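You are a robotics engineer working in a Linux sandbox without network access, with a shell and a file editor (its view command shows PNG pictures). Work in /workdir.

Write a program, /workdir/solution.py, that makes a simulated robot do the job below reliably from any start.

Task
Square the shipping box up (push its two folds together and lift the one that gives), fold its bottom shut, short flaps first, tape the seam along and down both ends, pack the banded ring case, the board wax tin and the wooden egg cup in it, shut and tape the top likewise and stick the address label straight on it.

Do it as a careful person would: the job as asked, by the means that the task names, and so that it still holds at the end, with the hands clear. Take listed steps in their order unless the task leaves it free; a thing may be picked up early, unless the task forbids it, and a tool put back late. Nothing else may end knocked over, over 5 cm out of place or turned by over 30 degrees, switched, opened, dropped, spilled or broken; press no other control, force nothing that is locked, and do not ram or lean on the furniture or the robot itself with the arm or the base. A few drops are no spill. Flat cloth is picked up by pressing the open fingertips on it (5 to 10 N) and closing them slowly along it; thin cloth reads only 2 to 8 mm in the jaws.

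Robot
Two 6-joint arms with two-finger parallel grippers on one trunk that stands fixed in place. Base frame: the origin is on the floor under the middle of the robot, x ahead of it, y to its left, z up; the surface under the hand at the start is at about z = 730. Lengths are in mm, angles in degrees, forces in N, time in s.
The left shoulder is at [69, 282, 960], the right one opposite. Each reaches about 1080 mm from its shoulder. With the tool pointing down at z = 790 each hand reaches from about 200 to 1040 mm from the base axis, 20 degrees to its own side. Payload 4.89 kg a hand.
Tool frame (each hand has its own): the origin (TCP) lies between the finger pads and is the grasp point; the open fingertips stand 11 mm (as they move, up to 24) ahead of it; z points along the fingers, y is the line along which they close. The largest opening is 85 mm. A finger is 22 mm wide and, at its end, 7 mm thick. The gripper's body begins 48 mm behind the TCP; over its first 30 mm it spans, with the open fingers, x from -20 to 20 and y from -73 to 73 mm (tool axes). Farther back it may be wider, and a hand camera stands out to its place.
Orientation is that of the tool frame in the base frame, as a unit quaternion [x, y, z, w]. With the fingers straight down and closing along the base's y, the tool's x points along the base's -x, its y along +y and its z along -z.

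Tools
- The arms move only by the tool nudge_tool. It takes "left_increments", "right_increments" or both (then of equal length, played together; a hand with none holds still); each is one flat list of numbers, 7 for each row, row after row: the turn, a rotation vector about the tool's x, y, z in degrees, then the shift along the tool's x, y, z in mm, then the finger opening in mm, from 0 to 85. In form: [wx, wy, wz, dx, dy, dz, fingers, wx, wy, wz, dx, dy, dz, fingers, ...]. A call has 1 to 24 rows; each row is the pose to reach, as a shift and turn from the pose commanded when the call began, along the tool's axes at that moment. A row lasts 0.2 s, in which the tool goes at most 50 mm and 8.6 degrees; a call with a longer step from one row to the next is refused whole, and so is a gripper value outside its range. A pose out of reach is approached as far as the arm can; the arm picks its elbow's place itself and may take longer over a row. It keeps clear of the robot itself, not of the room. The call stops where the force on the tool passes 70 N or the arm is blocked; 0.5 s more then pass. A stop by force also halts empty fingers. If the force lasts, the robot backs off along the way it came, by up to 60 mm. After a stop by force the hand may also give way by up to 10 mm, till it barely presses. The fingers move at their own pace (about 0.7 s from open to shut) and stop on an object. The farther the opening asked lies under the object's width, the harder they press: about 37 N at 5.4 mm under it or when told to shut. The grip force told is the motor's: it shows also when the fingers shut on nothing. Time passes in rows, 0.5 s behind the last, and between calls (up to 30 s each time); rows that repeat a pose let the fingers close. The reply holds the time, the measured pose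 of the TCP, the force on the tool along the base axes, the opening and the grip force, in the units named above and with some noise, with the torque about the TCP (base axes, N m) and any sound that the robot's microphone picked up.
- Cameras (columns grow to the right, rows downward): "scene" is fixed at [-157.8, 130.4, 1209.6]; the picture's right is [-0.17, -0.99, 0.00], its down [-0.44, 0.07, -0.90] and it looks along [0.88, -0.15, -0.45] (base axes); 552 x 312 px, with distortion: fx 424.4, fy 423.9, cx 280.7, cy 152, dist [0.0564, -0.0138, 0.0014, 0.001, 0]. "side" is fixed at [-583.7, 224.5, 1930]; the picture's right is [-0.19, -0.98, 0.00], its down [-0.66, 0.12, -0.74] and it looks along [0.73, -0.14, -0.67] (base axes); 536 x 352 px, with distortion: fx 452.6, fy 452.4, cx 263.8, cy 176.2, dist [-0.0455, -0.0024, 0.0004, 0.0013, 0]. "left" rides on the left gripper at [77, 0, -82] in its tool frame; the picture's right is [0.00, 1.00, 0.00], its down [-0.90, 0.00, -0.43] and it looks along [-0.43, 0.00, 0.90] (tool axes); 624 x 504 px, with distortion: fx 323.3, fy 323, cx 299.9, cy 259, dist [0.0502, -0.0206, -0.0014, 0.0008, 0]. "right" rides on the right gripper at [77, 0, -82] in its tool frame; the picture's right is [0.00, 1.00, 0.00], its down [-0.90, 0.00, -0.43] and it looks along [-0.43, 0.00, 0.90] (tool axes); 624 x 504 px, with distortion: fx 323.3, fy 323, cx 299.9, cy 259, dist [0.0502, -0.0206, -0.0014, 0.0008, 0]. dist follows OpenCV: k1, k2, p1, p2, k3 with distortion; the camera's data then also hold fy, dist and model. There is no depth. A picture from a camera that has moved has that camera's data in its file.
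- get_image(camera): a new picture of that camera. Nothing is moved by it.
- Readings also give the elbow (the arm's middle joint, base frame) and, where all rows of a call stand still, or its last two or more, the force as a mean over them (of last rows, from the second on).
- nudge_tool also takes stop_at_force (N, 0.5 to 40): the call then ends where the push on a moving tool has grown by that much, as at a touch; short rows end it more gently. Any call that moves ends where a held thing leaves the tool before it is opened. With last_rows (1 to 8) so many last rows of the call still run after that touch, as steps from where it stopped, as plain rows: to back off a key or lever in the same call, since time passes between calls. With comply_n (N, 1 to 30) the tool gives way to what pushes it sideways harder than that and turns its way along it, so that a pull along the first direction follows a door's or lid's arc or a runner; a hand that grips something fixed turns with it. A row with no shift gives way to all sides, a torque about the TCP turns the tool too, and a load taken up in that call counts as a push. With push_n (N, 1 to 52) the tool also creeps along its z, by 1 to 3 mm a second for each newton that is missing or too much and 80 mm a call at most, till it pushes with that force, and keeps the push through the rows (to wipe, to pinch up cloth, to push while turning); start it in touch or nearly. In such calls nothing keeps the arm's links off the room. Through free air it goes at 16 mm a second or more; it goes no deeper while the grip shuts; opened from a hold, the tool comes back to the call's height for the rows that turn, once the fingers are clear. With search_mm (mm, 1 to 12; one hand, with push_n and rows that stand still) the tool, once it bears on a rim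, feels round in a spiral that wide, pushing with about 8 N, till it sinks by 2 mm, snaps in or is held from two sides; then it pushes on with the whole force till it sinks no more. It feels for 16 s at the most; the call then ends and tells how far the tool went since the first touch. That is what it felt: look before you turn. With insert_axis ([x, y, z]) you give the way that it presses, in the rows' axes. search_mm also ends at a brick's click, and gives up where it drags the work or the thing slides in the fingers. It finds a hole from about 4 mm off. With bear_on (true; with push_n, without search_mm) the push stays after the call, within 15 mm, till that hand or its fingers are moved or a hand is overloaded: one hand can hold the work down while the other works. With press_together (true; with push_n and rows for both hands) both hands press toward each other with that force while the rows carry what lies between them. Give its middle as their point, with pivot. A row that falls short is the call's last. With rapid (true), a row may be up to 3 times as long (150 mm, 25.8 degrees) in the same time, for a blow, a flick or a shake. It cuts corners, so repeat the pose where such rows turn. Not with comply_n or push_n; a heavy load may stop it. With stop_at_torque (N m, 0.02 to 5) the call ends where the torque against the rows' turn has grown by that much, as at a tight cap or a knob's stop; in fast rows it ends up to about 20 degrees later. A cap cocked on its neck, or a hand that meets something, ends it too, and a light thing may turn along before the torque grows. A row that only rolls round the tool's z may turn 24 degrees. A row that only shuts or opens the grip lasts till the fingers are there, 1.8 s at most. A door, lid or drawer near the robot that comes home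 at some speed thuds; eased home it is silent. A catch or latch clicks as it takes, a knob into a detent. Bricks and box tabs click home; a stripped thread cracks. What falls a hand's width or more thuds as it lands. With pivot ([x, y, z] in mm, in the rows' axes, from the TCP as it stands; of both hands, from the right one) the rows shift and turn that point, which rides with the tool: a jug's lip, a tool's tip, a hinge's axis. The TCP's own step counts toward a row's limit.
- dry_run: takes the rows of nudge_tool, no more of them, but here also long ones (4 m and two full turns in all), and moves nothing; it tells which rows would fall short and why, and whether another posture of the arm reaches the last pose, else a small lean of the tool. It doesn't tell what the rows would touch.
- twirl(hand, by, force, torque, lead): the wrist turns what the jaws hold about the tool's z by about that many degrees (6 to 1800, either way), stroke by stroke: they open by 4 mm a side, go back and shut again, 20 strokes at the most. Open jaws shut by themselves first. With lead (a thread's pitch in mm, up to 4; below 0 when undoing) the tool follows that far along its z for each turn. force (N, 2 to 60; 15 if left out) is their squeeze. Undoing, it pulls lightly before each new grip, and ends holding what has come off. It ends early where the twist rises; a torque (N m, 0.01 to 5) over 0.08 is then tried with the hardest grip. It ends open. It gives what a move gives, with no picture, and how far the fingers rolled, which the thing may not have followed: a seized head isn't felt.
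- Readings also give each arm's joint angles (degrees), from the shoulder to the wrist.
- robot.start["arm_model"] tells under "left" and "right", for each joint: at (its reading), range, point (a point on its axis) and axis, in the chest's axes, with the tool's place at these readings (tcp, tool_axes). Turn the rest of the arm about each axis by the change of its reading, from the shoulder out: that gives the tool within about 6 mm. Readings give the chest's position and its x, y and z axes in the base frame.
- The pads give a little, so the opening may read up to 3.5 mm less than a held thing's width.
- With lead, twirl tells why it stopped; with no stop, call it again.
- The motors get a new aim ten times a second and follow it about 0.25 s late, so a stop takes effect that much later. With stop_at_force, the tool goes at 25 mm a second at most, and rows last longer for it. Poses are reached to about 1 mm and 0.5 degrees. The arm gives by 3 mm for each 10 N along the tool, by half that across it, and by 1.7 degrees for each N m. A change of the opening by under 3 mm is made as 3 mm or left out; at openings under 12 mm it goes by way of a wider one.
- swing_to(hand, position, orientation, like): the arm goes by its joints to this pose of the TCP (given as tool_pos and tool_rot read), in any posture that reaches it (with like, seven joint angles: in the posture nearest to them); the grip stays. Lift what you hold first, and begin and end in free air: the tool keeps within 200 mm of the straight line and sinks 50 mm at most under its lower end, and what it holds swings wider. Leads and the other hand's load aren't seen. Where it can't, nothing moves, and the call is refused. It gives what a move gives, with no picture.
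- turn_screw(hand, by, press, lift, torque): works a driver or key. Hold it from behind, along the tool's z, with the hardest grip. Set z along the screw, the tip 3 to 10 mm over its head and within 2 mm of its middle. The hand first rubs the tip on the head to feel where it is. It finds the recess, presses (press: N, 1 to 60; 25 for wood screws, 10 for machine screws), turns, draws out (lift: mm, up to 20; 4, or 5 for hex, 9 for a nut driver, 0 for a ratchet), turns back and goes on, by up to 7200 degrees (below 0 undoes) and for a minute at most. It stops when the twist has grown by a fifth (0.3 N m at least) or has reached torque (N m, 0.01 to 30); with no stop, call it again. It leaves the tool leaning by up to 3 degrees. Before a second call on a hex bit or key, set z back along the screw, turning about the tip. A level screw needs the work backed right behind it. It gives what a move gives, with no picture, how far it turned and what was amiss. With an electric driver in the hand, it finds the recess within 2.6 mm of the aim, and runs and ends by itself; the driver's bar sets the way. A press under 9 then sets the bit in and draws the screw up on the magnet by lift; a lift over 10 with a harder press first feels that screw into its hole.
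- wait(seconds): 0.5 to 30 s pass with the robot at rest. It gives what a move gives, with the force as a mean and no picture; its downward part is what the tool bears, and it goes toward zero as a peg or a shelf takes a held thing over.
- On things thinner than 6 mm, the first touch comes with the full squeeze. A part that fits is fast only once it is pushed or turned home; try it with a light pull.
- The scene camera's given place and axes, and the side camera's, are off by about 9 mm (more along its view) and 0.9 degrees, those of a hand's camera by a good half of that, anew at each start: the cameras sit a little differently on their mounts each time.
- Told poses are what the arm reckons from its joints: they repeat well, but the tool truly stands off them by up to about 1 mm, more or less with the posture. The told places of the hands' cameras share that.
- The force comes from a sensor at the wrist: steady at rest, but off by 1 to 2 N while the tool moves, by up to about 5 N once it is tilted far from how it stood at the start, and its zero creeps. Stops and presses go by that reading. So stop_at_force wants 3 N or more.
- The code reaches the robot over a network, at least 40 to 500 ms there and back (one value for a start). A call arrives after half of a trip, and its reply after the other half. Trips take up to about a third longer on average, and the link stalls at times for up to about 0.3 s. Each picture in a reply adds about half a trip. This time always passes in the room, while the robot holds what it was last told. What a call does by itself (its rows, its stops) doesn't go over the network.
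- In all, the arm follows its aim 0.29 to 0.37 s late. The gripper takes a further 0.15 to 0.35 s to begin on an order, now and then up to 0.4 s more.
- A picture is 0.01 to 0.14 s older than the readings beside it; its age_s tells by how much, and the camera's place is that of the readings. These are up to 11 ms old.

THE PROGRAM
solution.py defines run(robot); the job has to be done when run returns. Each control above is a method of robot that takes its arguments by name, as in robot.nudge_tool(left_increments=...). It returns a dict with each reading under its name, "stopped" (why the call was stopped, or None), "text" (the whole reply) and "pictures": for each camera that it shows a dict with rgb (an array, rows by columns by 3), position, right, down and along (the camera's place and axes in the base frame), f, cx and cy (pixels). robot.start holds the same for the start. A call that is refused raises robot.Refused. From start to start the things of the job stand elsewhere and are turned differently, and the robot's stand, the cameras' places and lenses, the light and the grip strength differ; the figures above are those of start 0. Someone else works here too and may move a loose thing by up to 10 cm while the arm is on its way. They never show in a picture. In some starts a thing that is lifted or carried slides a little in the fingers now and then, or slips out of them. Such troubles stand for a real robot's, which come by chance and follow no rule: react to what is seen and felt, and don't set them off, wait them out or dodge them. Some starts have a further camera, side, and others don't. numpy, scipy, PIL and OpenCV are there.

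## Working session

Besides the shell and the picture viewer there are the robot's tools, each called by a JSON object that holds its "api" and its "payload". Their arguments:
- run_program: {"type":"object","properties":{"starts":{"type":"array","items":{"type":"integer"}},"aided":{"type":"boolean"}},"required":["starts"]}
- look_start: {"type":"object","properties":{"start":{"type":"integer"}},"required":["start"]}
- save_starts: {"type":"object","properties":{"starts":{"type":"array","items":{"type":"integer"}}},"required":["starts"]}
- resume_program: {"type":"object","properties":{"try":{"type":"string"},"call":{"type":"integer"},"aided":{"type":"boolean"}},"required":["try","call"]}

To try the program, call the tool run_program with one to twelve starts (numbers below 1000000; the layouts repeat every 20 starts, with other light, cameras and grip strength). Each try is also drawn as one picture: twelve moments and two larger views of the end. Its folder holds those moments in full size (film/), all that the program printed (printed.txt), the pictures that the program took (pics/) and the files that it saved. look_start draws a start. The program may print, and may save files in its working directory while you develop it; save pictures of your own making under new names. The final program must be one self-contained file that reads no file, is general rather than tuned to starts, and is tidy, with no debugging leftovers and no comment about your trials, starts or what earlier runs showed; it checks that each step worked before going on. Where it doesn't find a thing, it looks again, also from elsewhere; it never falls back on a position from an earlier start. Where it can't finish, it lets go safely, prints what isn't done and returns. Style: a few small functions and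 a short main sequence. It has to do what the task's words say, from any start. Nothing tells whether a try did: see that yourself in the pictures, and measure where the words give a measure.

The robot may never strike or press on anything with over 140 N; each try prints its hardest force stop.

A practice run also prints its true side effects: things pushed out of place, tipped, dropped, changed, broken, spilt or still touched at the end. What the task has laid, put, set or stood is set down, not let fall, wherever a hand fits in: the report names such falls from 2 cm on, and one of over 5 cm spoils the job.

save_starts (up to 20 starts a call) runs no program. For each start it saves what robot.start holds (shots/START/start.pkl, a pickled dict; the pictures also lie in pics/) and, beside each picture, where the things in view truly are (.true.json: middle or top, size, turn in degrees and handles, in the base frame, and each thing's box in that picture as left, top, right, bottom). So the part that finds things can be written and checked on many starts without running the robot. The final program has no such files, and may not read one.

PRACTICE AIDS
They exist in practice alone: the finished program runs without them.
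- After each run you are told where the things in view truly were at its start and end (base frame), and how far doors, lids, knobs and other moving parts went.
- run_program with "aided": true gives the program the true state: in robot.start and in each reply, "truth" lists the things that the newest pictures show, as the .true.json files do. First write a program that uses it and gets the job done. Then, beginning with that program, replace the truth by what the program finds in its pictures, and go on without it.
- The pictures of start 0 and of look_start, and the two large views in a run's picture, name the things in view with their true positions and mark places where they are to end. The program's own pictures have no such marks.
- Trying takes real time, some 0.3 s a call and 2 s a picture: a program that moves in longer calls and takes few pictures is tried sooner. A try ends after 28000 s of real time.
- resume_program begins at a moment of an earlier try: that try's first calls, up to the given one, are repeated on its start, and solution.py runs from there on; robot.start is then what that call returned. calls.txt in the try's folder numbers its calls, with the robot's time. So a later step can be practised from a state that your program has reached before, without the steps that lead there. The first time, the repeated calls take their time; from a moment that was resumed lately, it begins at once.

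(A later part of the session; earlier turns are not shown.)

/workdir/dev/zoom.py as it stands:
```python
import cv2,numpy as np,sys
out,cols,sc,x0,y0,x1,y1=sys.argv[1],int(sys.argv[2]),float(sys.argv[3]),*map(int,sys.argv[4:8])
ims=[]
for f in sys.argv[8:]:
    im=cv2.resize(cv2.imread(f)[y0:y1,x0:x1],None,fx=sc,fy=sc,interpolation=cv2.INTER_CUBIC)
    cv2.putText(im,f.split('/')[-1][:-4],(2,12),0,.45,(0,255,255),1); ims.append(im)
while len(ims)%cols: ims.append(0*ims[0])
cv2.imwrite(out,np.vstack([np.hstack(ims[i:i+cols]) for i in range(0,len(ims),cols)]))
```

{"api": "resume_program", "payload": {"try": "runs/033_start7", "call": 242}}

```text
start 7: the program ran to its end; ended at 426 s after 32 calls; force stops 0; side effects: parcel gun is still touched; picture: runs/034_start7/film.png
truly, at the start (base frame, mm): shipping box middle [640.0, 17.0, 732.0], turned -60.0 degrees; banded ring case middle [872.0, -371.0, 748.0], turned -71.0 degrees; shipping box inside top [606.0, -3.0, 798.0], turned -60.0 degrees; board wax tin middle [480.0, 115.0, 744.0], turned 84.0 degrees; wooden egg cup middle [539.0, 216.0, 750.0], turned 129.0 degrees; address label middle [680.0, 264.0, 805.0], turned -22.0 degrees; label feeder middle [681.0, 267.0, 767.0], turned -22.0 degrees; shipping box back bottom flap middle [637.0, -135.0, 740.0], turned to 0.0 degrees (shut 90.0, open 0.0); shipping box right bottom flap middle [656.0, -159.0, 734.0], turned to -0.0 degrees (shut 90.0, open 0.0); shipping box left wall middle [625.0, 43.0, 738.0], turned to 2.0 degrees (shut 90.0, open 0.0); shipping box left bottom flap middle [560.0, 5.0, 738.0], turned to 0.0 degrees (shut 90.0, open 0.0); shipping box left top flap middle [690.0, 81.0, 738.0], turned to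 0.0 degrees (shut 90.0, open 0.0); shipping box back wall middle [705.0, -95.0, 740.0], turned to 178.0 degrees (shut 90.0, open 0.0); shipping box right wall middle [721.0, -122.0, 734.0], turned to 2.0 degrees (shut 90.0, open 0.0); shipping box front bottom flap middle [572.0, -23.0, 732.0], turned to 0.0 degrees (shut 90.0, open 0.0); shipping box front top flap middle [708.0, 57.0, 732.0], turned to 0.0 degrees (shut 90.0, open 0.0)
truly, at the end (base frame, mm): shipping box middle [599.0, -130.0, 841.0], turned -44.0 degrees; banded ring case middle [872.0, -371.0, 748.0], turned -71.0 degrees; shipping box inside top [645.0, -82.0, 881.0], turned -44.0 degrees; board wax tin middle [480.0, 115.0, 744.0], turned 84.0 degrees; wooden egg cup middle [539.0, 216.0, 750.0], turned 129.0 degrees; address label middle [680.0, 264.0, 805.0], turned -22.0 degrees; red tape gun middle [432.0, 124.0, 954.0], turned -48.0 degrees; shipping box left wall middle [578.0, -16.0, 841.0], turned to 87.3 degrees (shut 90.0, open 0.0); shipping box left bottom flap middle [601.0, -41.0, 883.0], turned to 90.0 degrees (shut 90.0, open 0.0); shipping box back bottom flap middle [673.0, -62.0, 887.0], turned to 90.3 degrees (shut 90.0, open 0.0); shipping box back wall middle [696.0, -38.0, 841.0], turned to 92.7 degrees (shut 90.0, open 0.0); shipping box left top flap middle [579.0, -17.0, 767.0], turned to 1.3 degrees (shut 90.0, open 0.0); shipping box front bottom flap middle [622.0, -106.0, 887.0], turned to 90.2 degrees (shut 90.0, open 0.0); shipping box back top flap middle [695.0, -39.0, 763.0], turned to 1.8 degrees (shut 90.0, open 0.0); label feeder middle [681.0, 267.0, 767.0], turned -22.0 degrees; shipping box right bottom flap middle [694.0, -127.0, 883.0], turned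 to 90.0 degrees (shut 90.0, open 0.0)
truly, parts that move: shipping box back bottom flap turns from 90 (shut) to 0 (open) degrees: 0 at the start, 0 to 90.4 on the way, 90.3 at the end; shipping box right bottom flap turns from 90 (shut) to 0 (open) degrees: -0 at the start, -0 to 90 on the way, 90 at the end; shipping box left wall turns from 90 (shut) to 0 (open) degrees: 2 at the start, 2 to 87.3 on the way, 87.3 at the end; shipping box left bottom flap turns from 90 (shut) to 0 (open) degrees: 0 at the start, 0 to 90 on the way, 90 at the end; shipping box left top flap turns from 90 (shut) to 0 (open) degrees: 0 at the start, 0 to 1.4 on the way, 1.3 at the end; shipping box back wall turns from 90 (shut) to 0 (open) degrees: 178 at the start, 92.7 to 178 on the way, 92.7 at the end; shipping box right wall turns from 90 (shut) to 0 (open) degrees: 2 at the start, 2 to 87.3 on the way, 87.3 at the end; shipping box front bottom flap turns from 90 (shut) to 0 (open) degrees: 0 at the start, 0 to 90.4 on the way, 90.2 at the end
on F[4.  0.3 0.8] L[-4.5  1.5 26.9] []
50 F[ 1.9  0.3 -0.2] L[-3.9  1.4 26.9] []
42 F[11.3 -1.1  3.8] L[-4.   1.9 24.9] []
36 F[15.2 -0.6  8.3] L[-4.8  2.2 23.9] []
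30 F[20.   0.6 13.7] L[-6.1  1.3 21.6] []
STOPPED stopped in row 4 (left hand): the held thing left the tool; the commanded pose is now the measured one
look F[0.  0.3 0.2] L[0.2 0.5 0.5] []
165 F[-0.   0.1  0. ] L[0.2 0.5 0.5] []
185 F[-0.2  0.2 -0. ] L[0.2 0.5 0.6] []
195 F[-0.   0.3  0. ] L[0.2 0.5 0.6] []
205 F[ 0.1 -0.1  0.6] L[0.2 0.5 0.6] []
215 F[-0.1  0.1 -0. ] L[0.2 0.5 0.6] []
```

```bash
cd /workdir; python3 dev/zoom.py tmp/m.png 3 1.3 60 130 460 420 $(ls runs/034_start7/pics/*left.png | tail -6)
```

```text
(no output)
```

View /workdir/tmp/m.png

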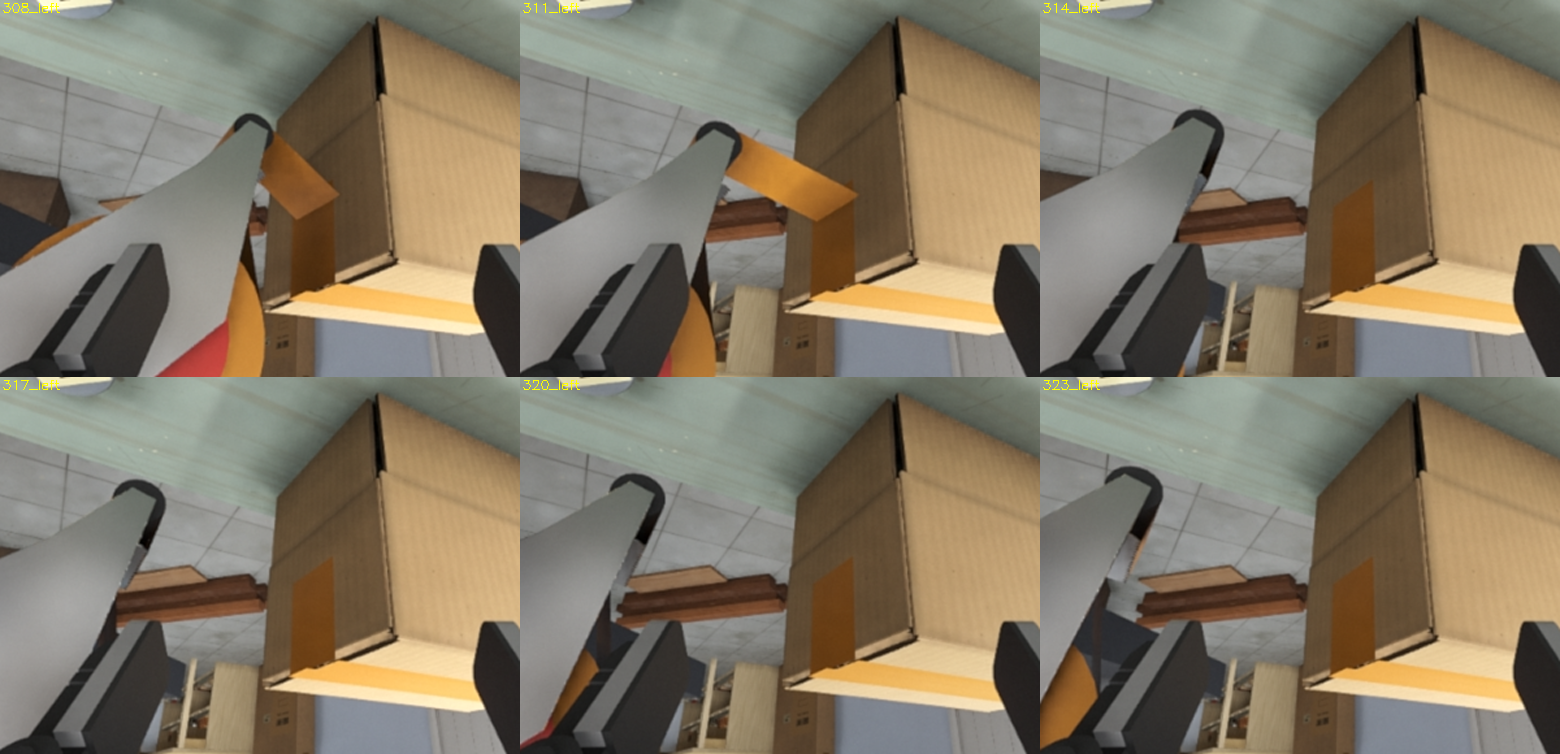

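```bash
cd /workdir; ls; ls dev runs; cat dev/base.py
```

```text
dev
pics
runs
shots
solution.py
start0
tmp
dev:
base.py
cam.py
dbg.py
e1.py
e10.py
e11.py
e12.py
e13.py
e14.py
e15.py
e16.py
e17.py
e18.py
e19.py
e2.py
e20.py
e21.py
e3.py
e4.py
e5.py
e6.py
e7.py
e8.py
e9.py
kin.py
lay.py
lib0.py
mont.py
steps.py
zoom.py

runs:
002_start12
003_start12
004_start7
005_start7
006_start7
007_start7
008_start7
009_start12
010_start12
011_start12
012_start7
013_start7
014_start7
015_start7
016_start7
017_start7
018_start7
019_start7
020_start7
021_start7
022_start7
023_start7
024_start7
025_start7
026_start7
027_start7
028_start7
029_start7
030_start7
031_start7
032_start7
033_start7
034_start7
import cv2
import numpy as np
from scipy.spatial.transform import Rotation

HANDS = ("left", "right")
TABLE = 730.0


# ---------------------------------------------------------------- geometry

def unit(v):
    return np.asarray(v, float) / np.linalg.norm(v)


def shift(x=0.0, y=0.0, z=0.0):
    T = np.eye(4)
    T[:3, 3] = x, y, z
    return T


def turn(axis, degrees):
    T = np.eye(4)
    T[:3, :3] = Rotation.from_euler(axis, degrees, degrees=True).as_matrix()
    return T


def place(x, y, z, yaw=0.0):
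    return shift(x, y, z) @ turn("z", yaw)


def inv(T):
    return np.linalg.inv(T)


def apply(T, points):
    return np.asarray(points, float) @ T[:3, :3].T + T[:3, 3]


def yaw_of(T):
    return np.degrees(np.arctan2(T[1, 0], T[0, 0]))


def wrap(angle, period=360.0):
    return (angle + period / 2) % period - period / 2


def sin(degrees):
    return np.sin(np.radians(degrees))


def cos(degrees):
    return np.cos(np.radians(degrees))


def apart(A, B):
    """Distance and angle between two poses."""
    return np.linalg.norm(A[:3, 3] - B[:3, 3]), np.degrees(Rotation.from_matrix(A[:3, :3].T @ B[:3, :3]).magnitude())


def fingertips(opening):
    """How far the fingertips stand ahead of the TCP."""
    return np.sqrt(57.5 ** 2 - (opening / 2 - 5.5) ** 2) - 33


def tool(point, lean=0.0, side=0.0, opening=0.0, roll=0.0, edge=0.0):
    """Tool pose with the fingertips at a point and the wrist leaning toward the bearing `side`.

    With no roll the camera is on the side leant to; `edge` picks a point along the tool's x.
    """
    return (shift(*point) @ turn("z", side) @ turn("y", lean) @ turn("x", 180) @ turn("z", roll)
            @ shift(-edge, 0, -fingertips(opening)))


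# ---------------------------------------------------------------- arms

MIRROR = np.diag([1.0, -1.0, 1.0, 1.0])
LIMITS = np.array([[-170, 170], [-95, 112], [2, 164], [-66, 273], [-170, 170], [-175, 175]])


def joints(hand, T):
    """Joint angles for a tool pose, in the arm's usual posture."""
    T = shift(-60, 420, -960) @ (MIRROR @ T @ MIRROR if hand == "left" else T)
    wrist = T[:3, 3] - 242 * T[:3, 2]
    q1 = np.degrees(np.arctan2(wrist[1], wrist[0]) - np.arcsin(134 / np.hypot(*wrist[:2])))
    T = turn("z", -q1) @ T
    x, z = T[:3, 0], T[:3, 2]
    a = unit(np.cross([0, 1, 0], z))
    c = T[:3, 3] - 242 * z + 100 * a
    q3 = np.arccos(np.clip((c[0] ** 2 + c[2] ** 2 - 425 ** 2 - 392 ** 2) / (2 * 425 * 392), -1, 1))
    q2 = np.arctan2(c[0], c[2]) - np.arctan2(392 * np.sin(q3), 425 + 392 * np.cos(q3))
    q4 = (np.degrees(q2 + q3 + np.arctan2(-a[2], -a[0])) + 66) % 360 - 66
    return np.array([q1, *np.degrees([q2, q3]), q4, *np.degrees([np.arccos(z[1]), np.arctan2(x @ np.cross(z, a), x @ a)])])


def forward(hand, q):
    """Tool pose for joint angles."""
    T = (shift(60, -420, 960) @ turn("z", q[0]) @ turn("y", q[1]) @ shift(z=425) @ turn("y", q[2]) @ shift(0, 134, 392)
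         @ turn("y", -q[3]) @ shift(100) @ turn("x", 90 - q[4]) @ turn("z", -q[5]) @ turn("y", 180) @ shift(z=242))
    return MIRROR @ T @ MIRROR if hand == "left" else T


def between(hand, A, B, s):
    """A pose on the way from A to B; wide turns follow the joints, which keeps the arm within its range."""
    T = shift(*((1 - s) * A[:3, 3] + s * B[:3, 3]))
    if apart(A, B)[1] > 40 and s < 1:
        J = forward(hand, (1 - s) * joints(hand, A) + s * joints(hand, B))
        return shift(z=max(0.0, T[2, 3] - J[2, 3])) @ J
    T[:3, :3] = A[:3, :3] @ Rotation.from_rotvec(s * Rotation.from_matrix(A[:3, :3].T @ B[:3, :3]).as_rotvec()).as_matrix()
    return T


class Arms:
    """Moves the hands through poses given in the base frame."""

    def __init__(self, robot):
        self.robot = robot
        self.reply = robot.start
        self.aim = {h: self.pose(h) for h in HANDS}
        self.opening = {h: min(85.0, self.width(h)) for h in HANDS}

    def pose(self, hand):
        T = shift(*self.reply[hand + "_tool_pos"])
        T[:3, :3] = Rotation.from_quat(self.reply[hand + "_tool_rot"]).as_matrix()
        return T

    def width(self, hand):
        return self.reply[hand + "_gripper_width"]

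    def force(self, hand):
        return np.array(self.reply.get(hand + "_mean force", self.reply[hand + "_wrist_force"]))

    def rest(self, seconds=0.5):
        self.reply = self.robot.wait(seconds=seconds)

    def rows(self, paths, step, swing):
        """Cuts the ways through the waypoints into rows, the hands keeping pace with each other."""
        rows = [{h: self.aim[h] for h in paths}]
        for k in range(max(map(len, paths.values()))):
            start = rows[-1]
            goal = {h: p[min(k, len(p) - 1)] for h, p in paths.items()}
            count = 1
            while True:
                leg = [start] + [{h: between(h, start[h], goal[h], (i + 1) / count) for h in paths} for i in range(count)]
                excess = max(max(d / step, a / swing) for p, q in zip(leg, leg[1:]) for d, a in (apart(p[h], q[h]) for h in paths))
                if excess <= 1.001 or count > 200:
                    break
                count = max(count + 1, int(count * excess))
            rows += leg[1:]
        return rows[1:]

    def move(self, step=40.0, swing=8.0, opening=None, touch=None, **paths):
        """Plays the waypoints; returns None at their end, or why the robot stopped."""
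        paths = {h: p if isinstance(p, list) else [p] for h, p in paths.items()}
        if opening is not None:
            self.opening.update({h: opening for h in paths})
        rows = self.rows(paths, step, swing)
        while rows:
            batch, rows = rows[:24], rows[24:]
            call = {} if touch is None else {"stop_at_force": touch}
            for h in paths:
                steps = [inv(self.aim[h]) @ row[h] for row in batch]
                call[h + "_increments"] = [float(v) for D in steps for v in (
                    *Rotation.from_matrix(D[:3, :3]).as_rotvec(degrees=True), *D[:3, 3], self.opening[h])]
            self.reply = self.robot.nudge_tool(**call)
            stopped = self.reply["stopped"]
            for h in paths:
                self.aim[h] = self.pose(h) if stopped else batch[-1][h]
            if stopped:
                if touch is None: print("STOPPED", stopped)
                if touch is not None or "left the tool" not in stopped:
                    return stopped
                nearest = np.argmin([sum(sum(apart(row[h], self.aim[h])) for h in paths) for row in batch])
                rows = batch[nearest + 1:] + rows
            if "sound" in self.reply["text"]: print("SOUND", [l for l in self.reply["text"].splitlines() if "sound" in l])
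            for h in paths:
                if apart(self.aim[h], self.pose(h))[0] > 5 + np.linalg.norm(self.force(h)) * 0.6:
                    print("SHORT", h, np.array(apart(self.aim[h], self.pose(h))), self.reply[h + "_joint angles"], self.reply["text"][:300])
                    self.aim[h] = self.pose(h)
        return None

    def settle(self):
        """Takes the measured poses as the commanded ones; for hands that touch nothing."""
        self.aim = {h: self.pose(h) for h in HANDS}
```

```bash
cd /workdir; cat dev/dbg.py dev/steps.py; echo ------; cat dev/e20.py; echo -----; cat dev/e19.py
```

```text
np.set_printoptions(precision=1, suppress=True, linewidth=200)
def truth(rep):
    return {t['name']:t for t in (rep['truth']['things'] if isinstance(rep['truth'],dict) else rep['truth'])}
def parts(robot,cam='scene',tag=''):
    t=truth(robot.get_image(camera=cam))
    s=' '.join(f"{''.join(w[0] for w in n.split()[2:])}={v['now']:.0f}" for n,v in sorted(t.items()) if 'now' in v and (abs(v['now'])>0.5))
    b=t.get('shipping box')
    print(tag,'T',s,(b['centre'],b['yaw'],b['tilt']) if b else '')
    return t
def rep(arms,tag,B=np.eye(4),cam='scene'):
    arms.rest()
    s=f"{tag} L{arms.force('left')@B[:3,:3]} R{arms.force('right')@B[:3,:3]}"
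    if cam: return parts(arms.robot,cam,s)
    print(s)
def sides(B):
    s=B[1,0]>0
    return {h:(0 if s==(h=='left') else 180) for h in HANDS}
def clamp(B, lean, gap, opening=50):
    return {h:B@turn('x',lean)@turn('z',s)@tool((98.5+gap,0,0),26,0,opening,edge=-11) for h,s in sides(B).items()}
def flap_point(hinge, angle, r, off):
    return np.array(hinge)+r*np.array([-sin(angle),cos(angle)])+off*np.array([cos(angle),sin(angle)])
def folder(B, angle, r=42, off=0, lean=35):
    p=flap_point((97,42),angle,r,off+1.5+11*abs(cos(angle+lean)))
    return {h:B@turn('z',s)@tool((p[0],0,p[1]),lean) for h,s in sides(B).items()}
def seq(*L): return {h:[l[h] for l in L] for h in HANDS}
def up(c,z): return {h:shift(0,0,z)@T for h,T in c.items()}
def grasp(phi): return tool((-50,-19.5,3),phi,180,roll=180)@shift(0,0,fingertips(0))
UPRIGHT=np.array([[0,-1,0,0],[0,0,1,0],[-1,0,0,0],[0,0,0,1.]])
def shut(a,B):
    a.move(opening=0,**seq(up(folder(B,0,off=25),0)))
    a.move(step=8,**seq(*[folder(B,t) for t in list(range(0,129,8))+list(range(110,29,-20))],folder(B,0,off=25))); rep(a,'short',B)
    a.move(opening=50,**clamp(B,0,25))
    a.move(step=6,**clamp(B,0,-2)); rep(a,'clamp',B)
    a.move(step=10,**clamp(B,0,25))
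    a.move(**up(clamp(B,0,25),160)); a.settle()
    def rf(t,dz=0):
        lean=np.interp(t,[0,50],[12,35])
        p=flap_point((67,45.5),t,np.interp(t,[0,20,55,90],[65,65,64,48]),1.5+11*max(0,-cos(t+lean)))
        return B@tool((-45,p[0],p[1]+dz),lean,90)
    hold=lambda z: B@tool((0,-32,z),5,-90,85)
    a.move(right=[rf(0,40),rf(0,10)],opening=0)
    a.move(right=rf(0,-10),step=2,touch=4); rep(a,'edge',B); print(inv(B)@a.pose('right')@shift(0,0,fingertips(0))[:,3])
    a.move(right=shift(0,0,-3)@a.aim['right']); rep(a,'pinned',B)
    a.move(left=[hold(170)],opening=85)
    a.move(left=hold(80),step=20)
    a.move(left=hold(18),step=8); rep(a,'held',B)
    last=0
    for top in (20,45,65):
        a.move(step=6,right=[rf(t,np.interp(t,[0,30],[-4,-2.5])) for t in range(last,top+1,5)]); rep(a,top,B); last=top
    a.move(step=6,right=[rf(t,np.interp(t,[65,90],[-2.5,-7])) for t in range(last,91,5)]); rep(a,90,B)
    a.move(left=hold(150),step=15); rep(a,'left up',B)
    def lf(t,off=0,dz=0):
        p=flap_point((67,45.5),t,40,off+1.5)
        return B@tool((41+np.interp(t,[10,65],[0,5]),-p[0]+25,p[1]+dz),15,0,50,edge=11)
    a.move(left=[shift(0,0,70)@lf(0,15)],opening=50)
    a.move(left=lf(0,15),step=15)
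    r0=a.aim['right']
    a.move(step=6,left=[lf(t) for t in range(0,76,5)],right=[B@shift(np.interp(t,[10,65],[0,-5]))@inv(B)@r0 for t in range(0,76,5)]); rep(a,'shear',B)
    a.move(step=6,left=[lf(t) for t in range(80,91,5)]+[lf(90,dz=-11)]); rep(a,'both',B)
    a.move(right=[shift(0,0,15)@a.aim['right'],B@shift(-60,100,100)@inv(B)@a.aim['right']],step=15); rep(a,'right off',B)

GRIP=UPRIGHT@shift(-141.5,50.5,0)@grasp(44)
def roller(B,x,z,lean,normal=0,force=0):
    """Tool pose that presses the roller, centred at x, z, on a face whose normal leans by `normal`."""
    F=force*np.array([sin(normal-7),cos(normal-7)])
    along,across=np.array([sin(lean-9),cos(lean-9)]),np.array([cos(lean-9),-sin(lean-9)])
    x,z=np.array([x,z])-0.4*(F@along)*along-1.6*(F@across)*across
    return B@shift(x,-3,z)@turn('y',lean)@GRIP
def tape(a,B):
    def where(): 
        T=inv(B)@a.pose('right')@inv(GRIP); return T[:3,3], round(float(np.degrees(np.arctan2(T[0,2],T[0,0]))),1)
    a.move(right=roller(B,-130,-14,-20),step=15); a.rest(); F0=a.force('right')
    def R(tag,cam=None):
        a.rest(); F=(a.force('right')-F0)@B[:3,:3]; print(f"{tag} {where()} F{F} L{a.force('left')@B[:3,:3]}")
        if cam: parts(a.robot,cam)
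        return F
    a.move(right=roller(B,-110.5,-14,-20,-90,4),step=3); F=R('touch')
    dx=(4+F[0])*1.4
    a.move(right=roller(B,-110.5+dx,-14,-20,-90,7.5),step=3); F=R('press')
    a.move(right=roller(B,-110.5+dx,47,-20,-90,7.5),step=5); R('up')
    a.move(right=[roller(B,-98.5+dx+12*sin(s),47+12*cos(s),5+s*.28,s,9) for s in range(-80,1,10)]+[roller(B,-70,59,8,0,11)],step=4,swing=4); F=R('top','scene')
    dz=(F[2]-11)*.4
    hold=lambda z,x=0: B@tool((x,-56,z),40,-90,85,edge=11)
    on=roller(B,-70,59+dz,8,0,11)
    a.move(left=shift(0,0,10)@a.aim['left'],right=on,step=4)
    a.move(left=[shift(0,0,20)@a.aim['left'],hold(75)],opening=85,step=20)
    a.move(left=[hold(35),hold(35,3)],right=on,step=5); R('held','scene')
    a.move(right=[roller(B,30,59+dz,8,0,11),roller(B,98.5,59+dz,30,0,10)],step=7,swing=4); R('top')
    for s0 in (0,30,60):
        a.move(right=[roller(B,98.5+dx+12*sin(s),47+dz+12*cos(s),30+s*.37,s,8) for s in range(s0+10,s0+31,10)],step=4,swing=4); R('corner')
    a.move(right=roller(B,110.5+dx,33,63,90,8),step=4,swing=4); F=R('down')
    dx+=(F[0]-8)*.9
    a.move(right=roller(B,110.5+dx,33,63,90,8),step=4,swing=4); F=R('down')
    a.move(right=roller(B,110.5+dx,-14,63,90,8),step=4,swing=4); R('down','scene')
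    return dx,hold,R
------
def run(robot):
    a=Arms(robot)
    B=place(641,-82,841.5,135)
    a.opening['right']=0; a.opening['left']=50
    def P(x,z,lean,normal=0,force=0,yaw=0,roll=0):
        C=B@shift(x,0,z)
        return C@turn('z',yaw)@turn('x',roll)@inv(C)@roller(B,x,z,lean,normal,force)
    def where(): 
        T=inv(B)@a.pose('right')@inv(GRIP); return T[:3,3], round(float(np.degrees(np.arctan2(T[0,2],T[0,0]))),1)
    a.move(right=P(-130,-14,-30),step=15); a.rest(); F0=a.force('right')
    def R(tag,cam=None):
        a.rest(); F=(a.force('right')-F0)@B[:3,:3]; print(f"{tag} {where()} F{F} L{a.force('left')@B[:3,:3]}")
        if cam: robot.get_image(camera=cam)
        return F
    W=-112.4
    for z0,z1,f in ((-25,-8,2),(-8,9,3.2),(9,26,4.5),(26,42,7)):
        a.move(right=P(W,z0,-30,-90,f,-2.7),step=3); a.move(right=P(W,z1,-30,-90,f,-2.7),step=3); R(f)
    a.move(right=[P(W+12+12*sin(s),45+13*cos(s),5+s*.38,s,8,s*.03) for s in range(-90,1,10)]+[P(-70,58.5,8,0,10)],step=4,swing=4); F=R('top','scene')
    hold=lambda z,x=0: B@tool((x,-56,z),40,-90,85,edge=11)
    on=P(-70,58.5,8,0,10)
    a.move(left=shift(0,0,10)@a.aim['left'],right=on,step=4)
    a.move(left=[shift(0,0,20)@a.aim['left'],hold(75)],opening=85,step=20)
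    a.move(left=[hold(35),hold(35,3)],right=on,step=5)
    x=-70
    for f,ro in ((3.5,0),(10,2),(10,-2),(10,4),(10,-4)):
        z=58.5+abs(ro)*.42
        a.move(right=[P(x-2,62,15,roll=ro),P(x-2,z,15,0,f,roll=ro),P(x+26,z,15,0,f,roll=ro)],step=4,swing=4); R((f,ro))
        a.move(right=P(x+26,85,15),step=6); robot.get_image(camera='scene')
        a.move(right=[P(x-5,62,15),P(x-5,58.5,15,0,10),P(x+26,58.5,15,0,10)],step=4,swing=4)
        x+=26
    a.move(right=P(x,85,15),step=6); robot.get_image(camera='scene')
    a.move(right=[P(x-5,62,15),P(x-5,58.5,15,0,10),P(96,58.5,30,0,10)],step=4,swing=4); R('top')
    W=108
    for s0 in (0,30,60):
        a.move(right=[P(W-12+12*sin(s),46.5+12*cos(s),30+s*.37,s,7,-s*.03) for s in range(s0+10,s0+31,10)],step=4,swing=4); R('corner')
    a.move(right=P(W,33,63,90,7,-2.7),step=4,swing=4); F=R('down')
    W+=np.clip(F[0]-7,-5,5)*.9
    a.move(right=P(W,33,63,90,7,-2.7),step=4,swing=4); F=R('down')
    a.move(right=P(W,-14,63,90,7,-2.7),step=4,swing=4); R('down')
    a.move(right=P(135,-14,63),step=4,swing=4); R('away')
    a.move(left=[hold(60),hold(80),B@tool((150,-110,70),35,-60,85)],right=P(135,-14,63),step=10); R('look','left')
-----
def run(robot):
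    a=Arms(robot)
    B=place(652,-80,841.5,-90)
    a.move(opening=50,**seq(up(clamp(B,0,30),150),clamp(B,0,30)))
    a.move(step=6,**clamp(B,0,-2))
    hold={h:inv(B)@a.aim[h] for h in HANDS}
    W=place(641,-82,841.5,-45)
    a.move(step=15,swing=6,**{h:[P@hold[h] for P in [shift(0,0,15)@B,shift(0,0,15)@W,W]] for h in HANDS}); rep(a,'set',W)
    B=W@turn('z',180)
    a.move(step=5,**clamp(B,0,30))
    shut(a,B)
    G=place(1013,-204,757,55.5)
    a.move(right=[shift(-100,-60,230)@G@grasp(44),shift(0,0,120)@G@grasp(44)],opening=50); a.move(right=G@grasp(44),step=15)
    a.move(right=G@grasp(44),opening=0); print(a.width('right'))
    a.move(right=[shift(0,0,150)@G@grasp(44),shift(-100,-60,230)@G@grasp(44)],step=20)
    a.move(right=roller(B,-200,60,-20),step=25,swing=6)
    dx,hold,R=tape(a,B)
    a.move(right=roller(B,135,-14,63),step=4,swing=4); R('away')
    a.move(left=[hold(60),hold(80),B@tool((150,-110,70),35,-60,85)],right=roller(B,135,-14,63),step=10); R('look','left')
```

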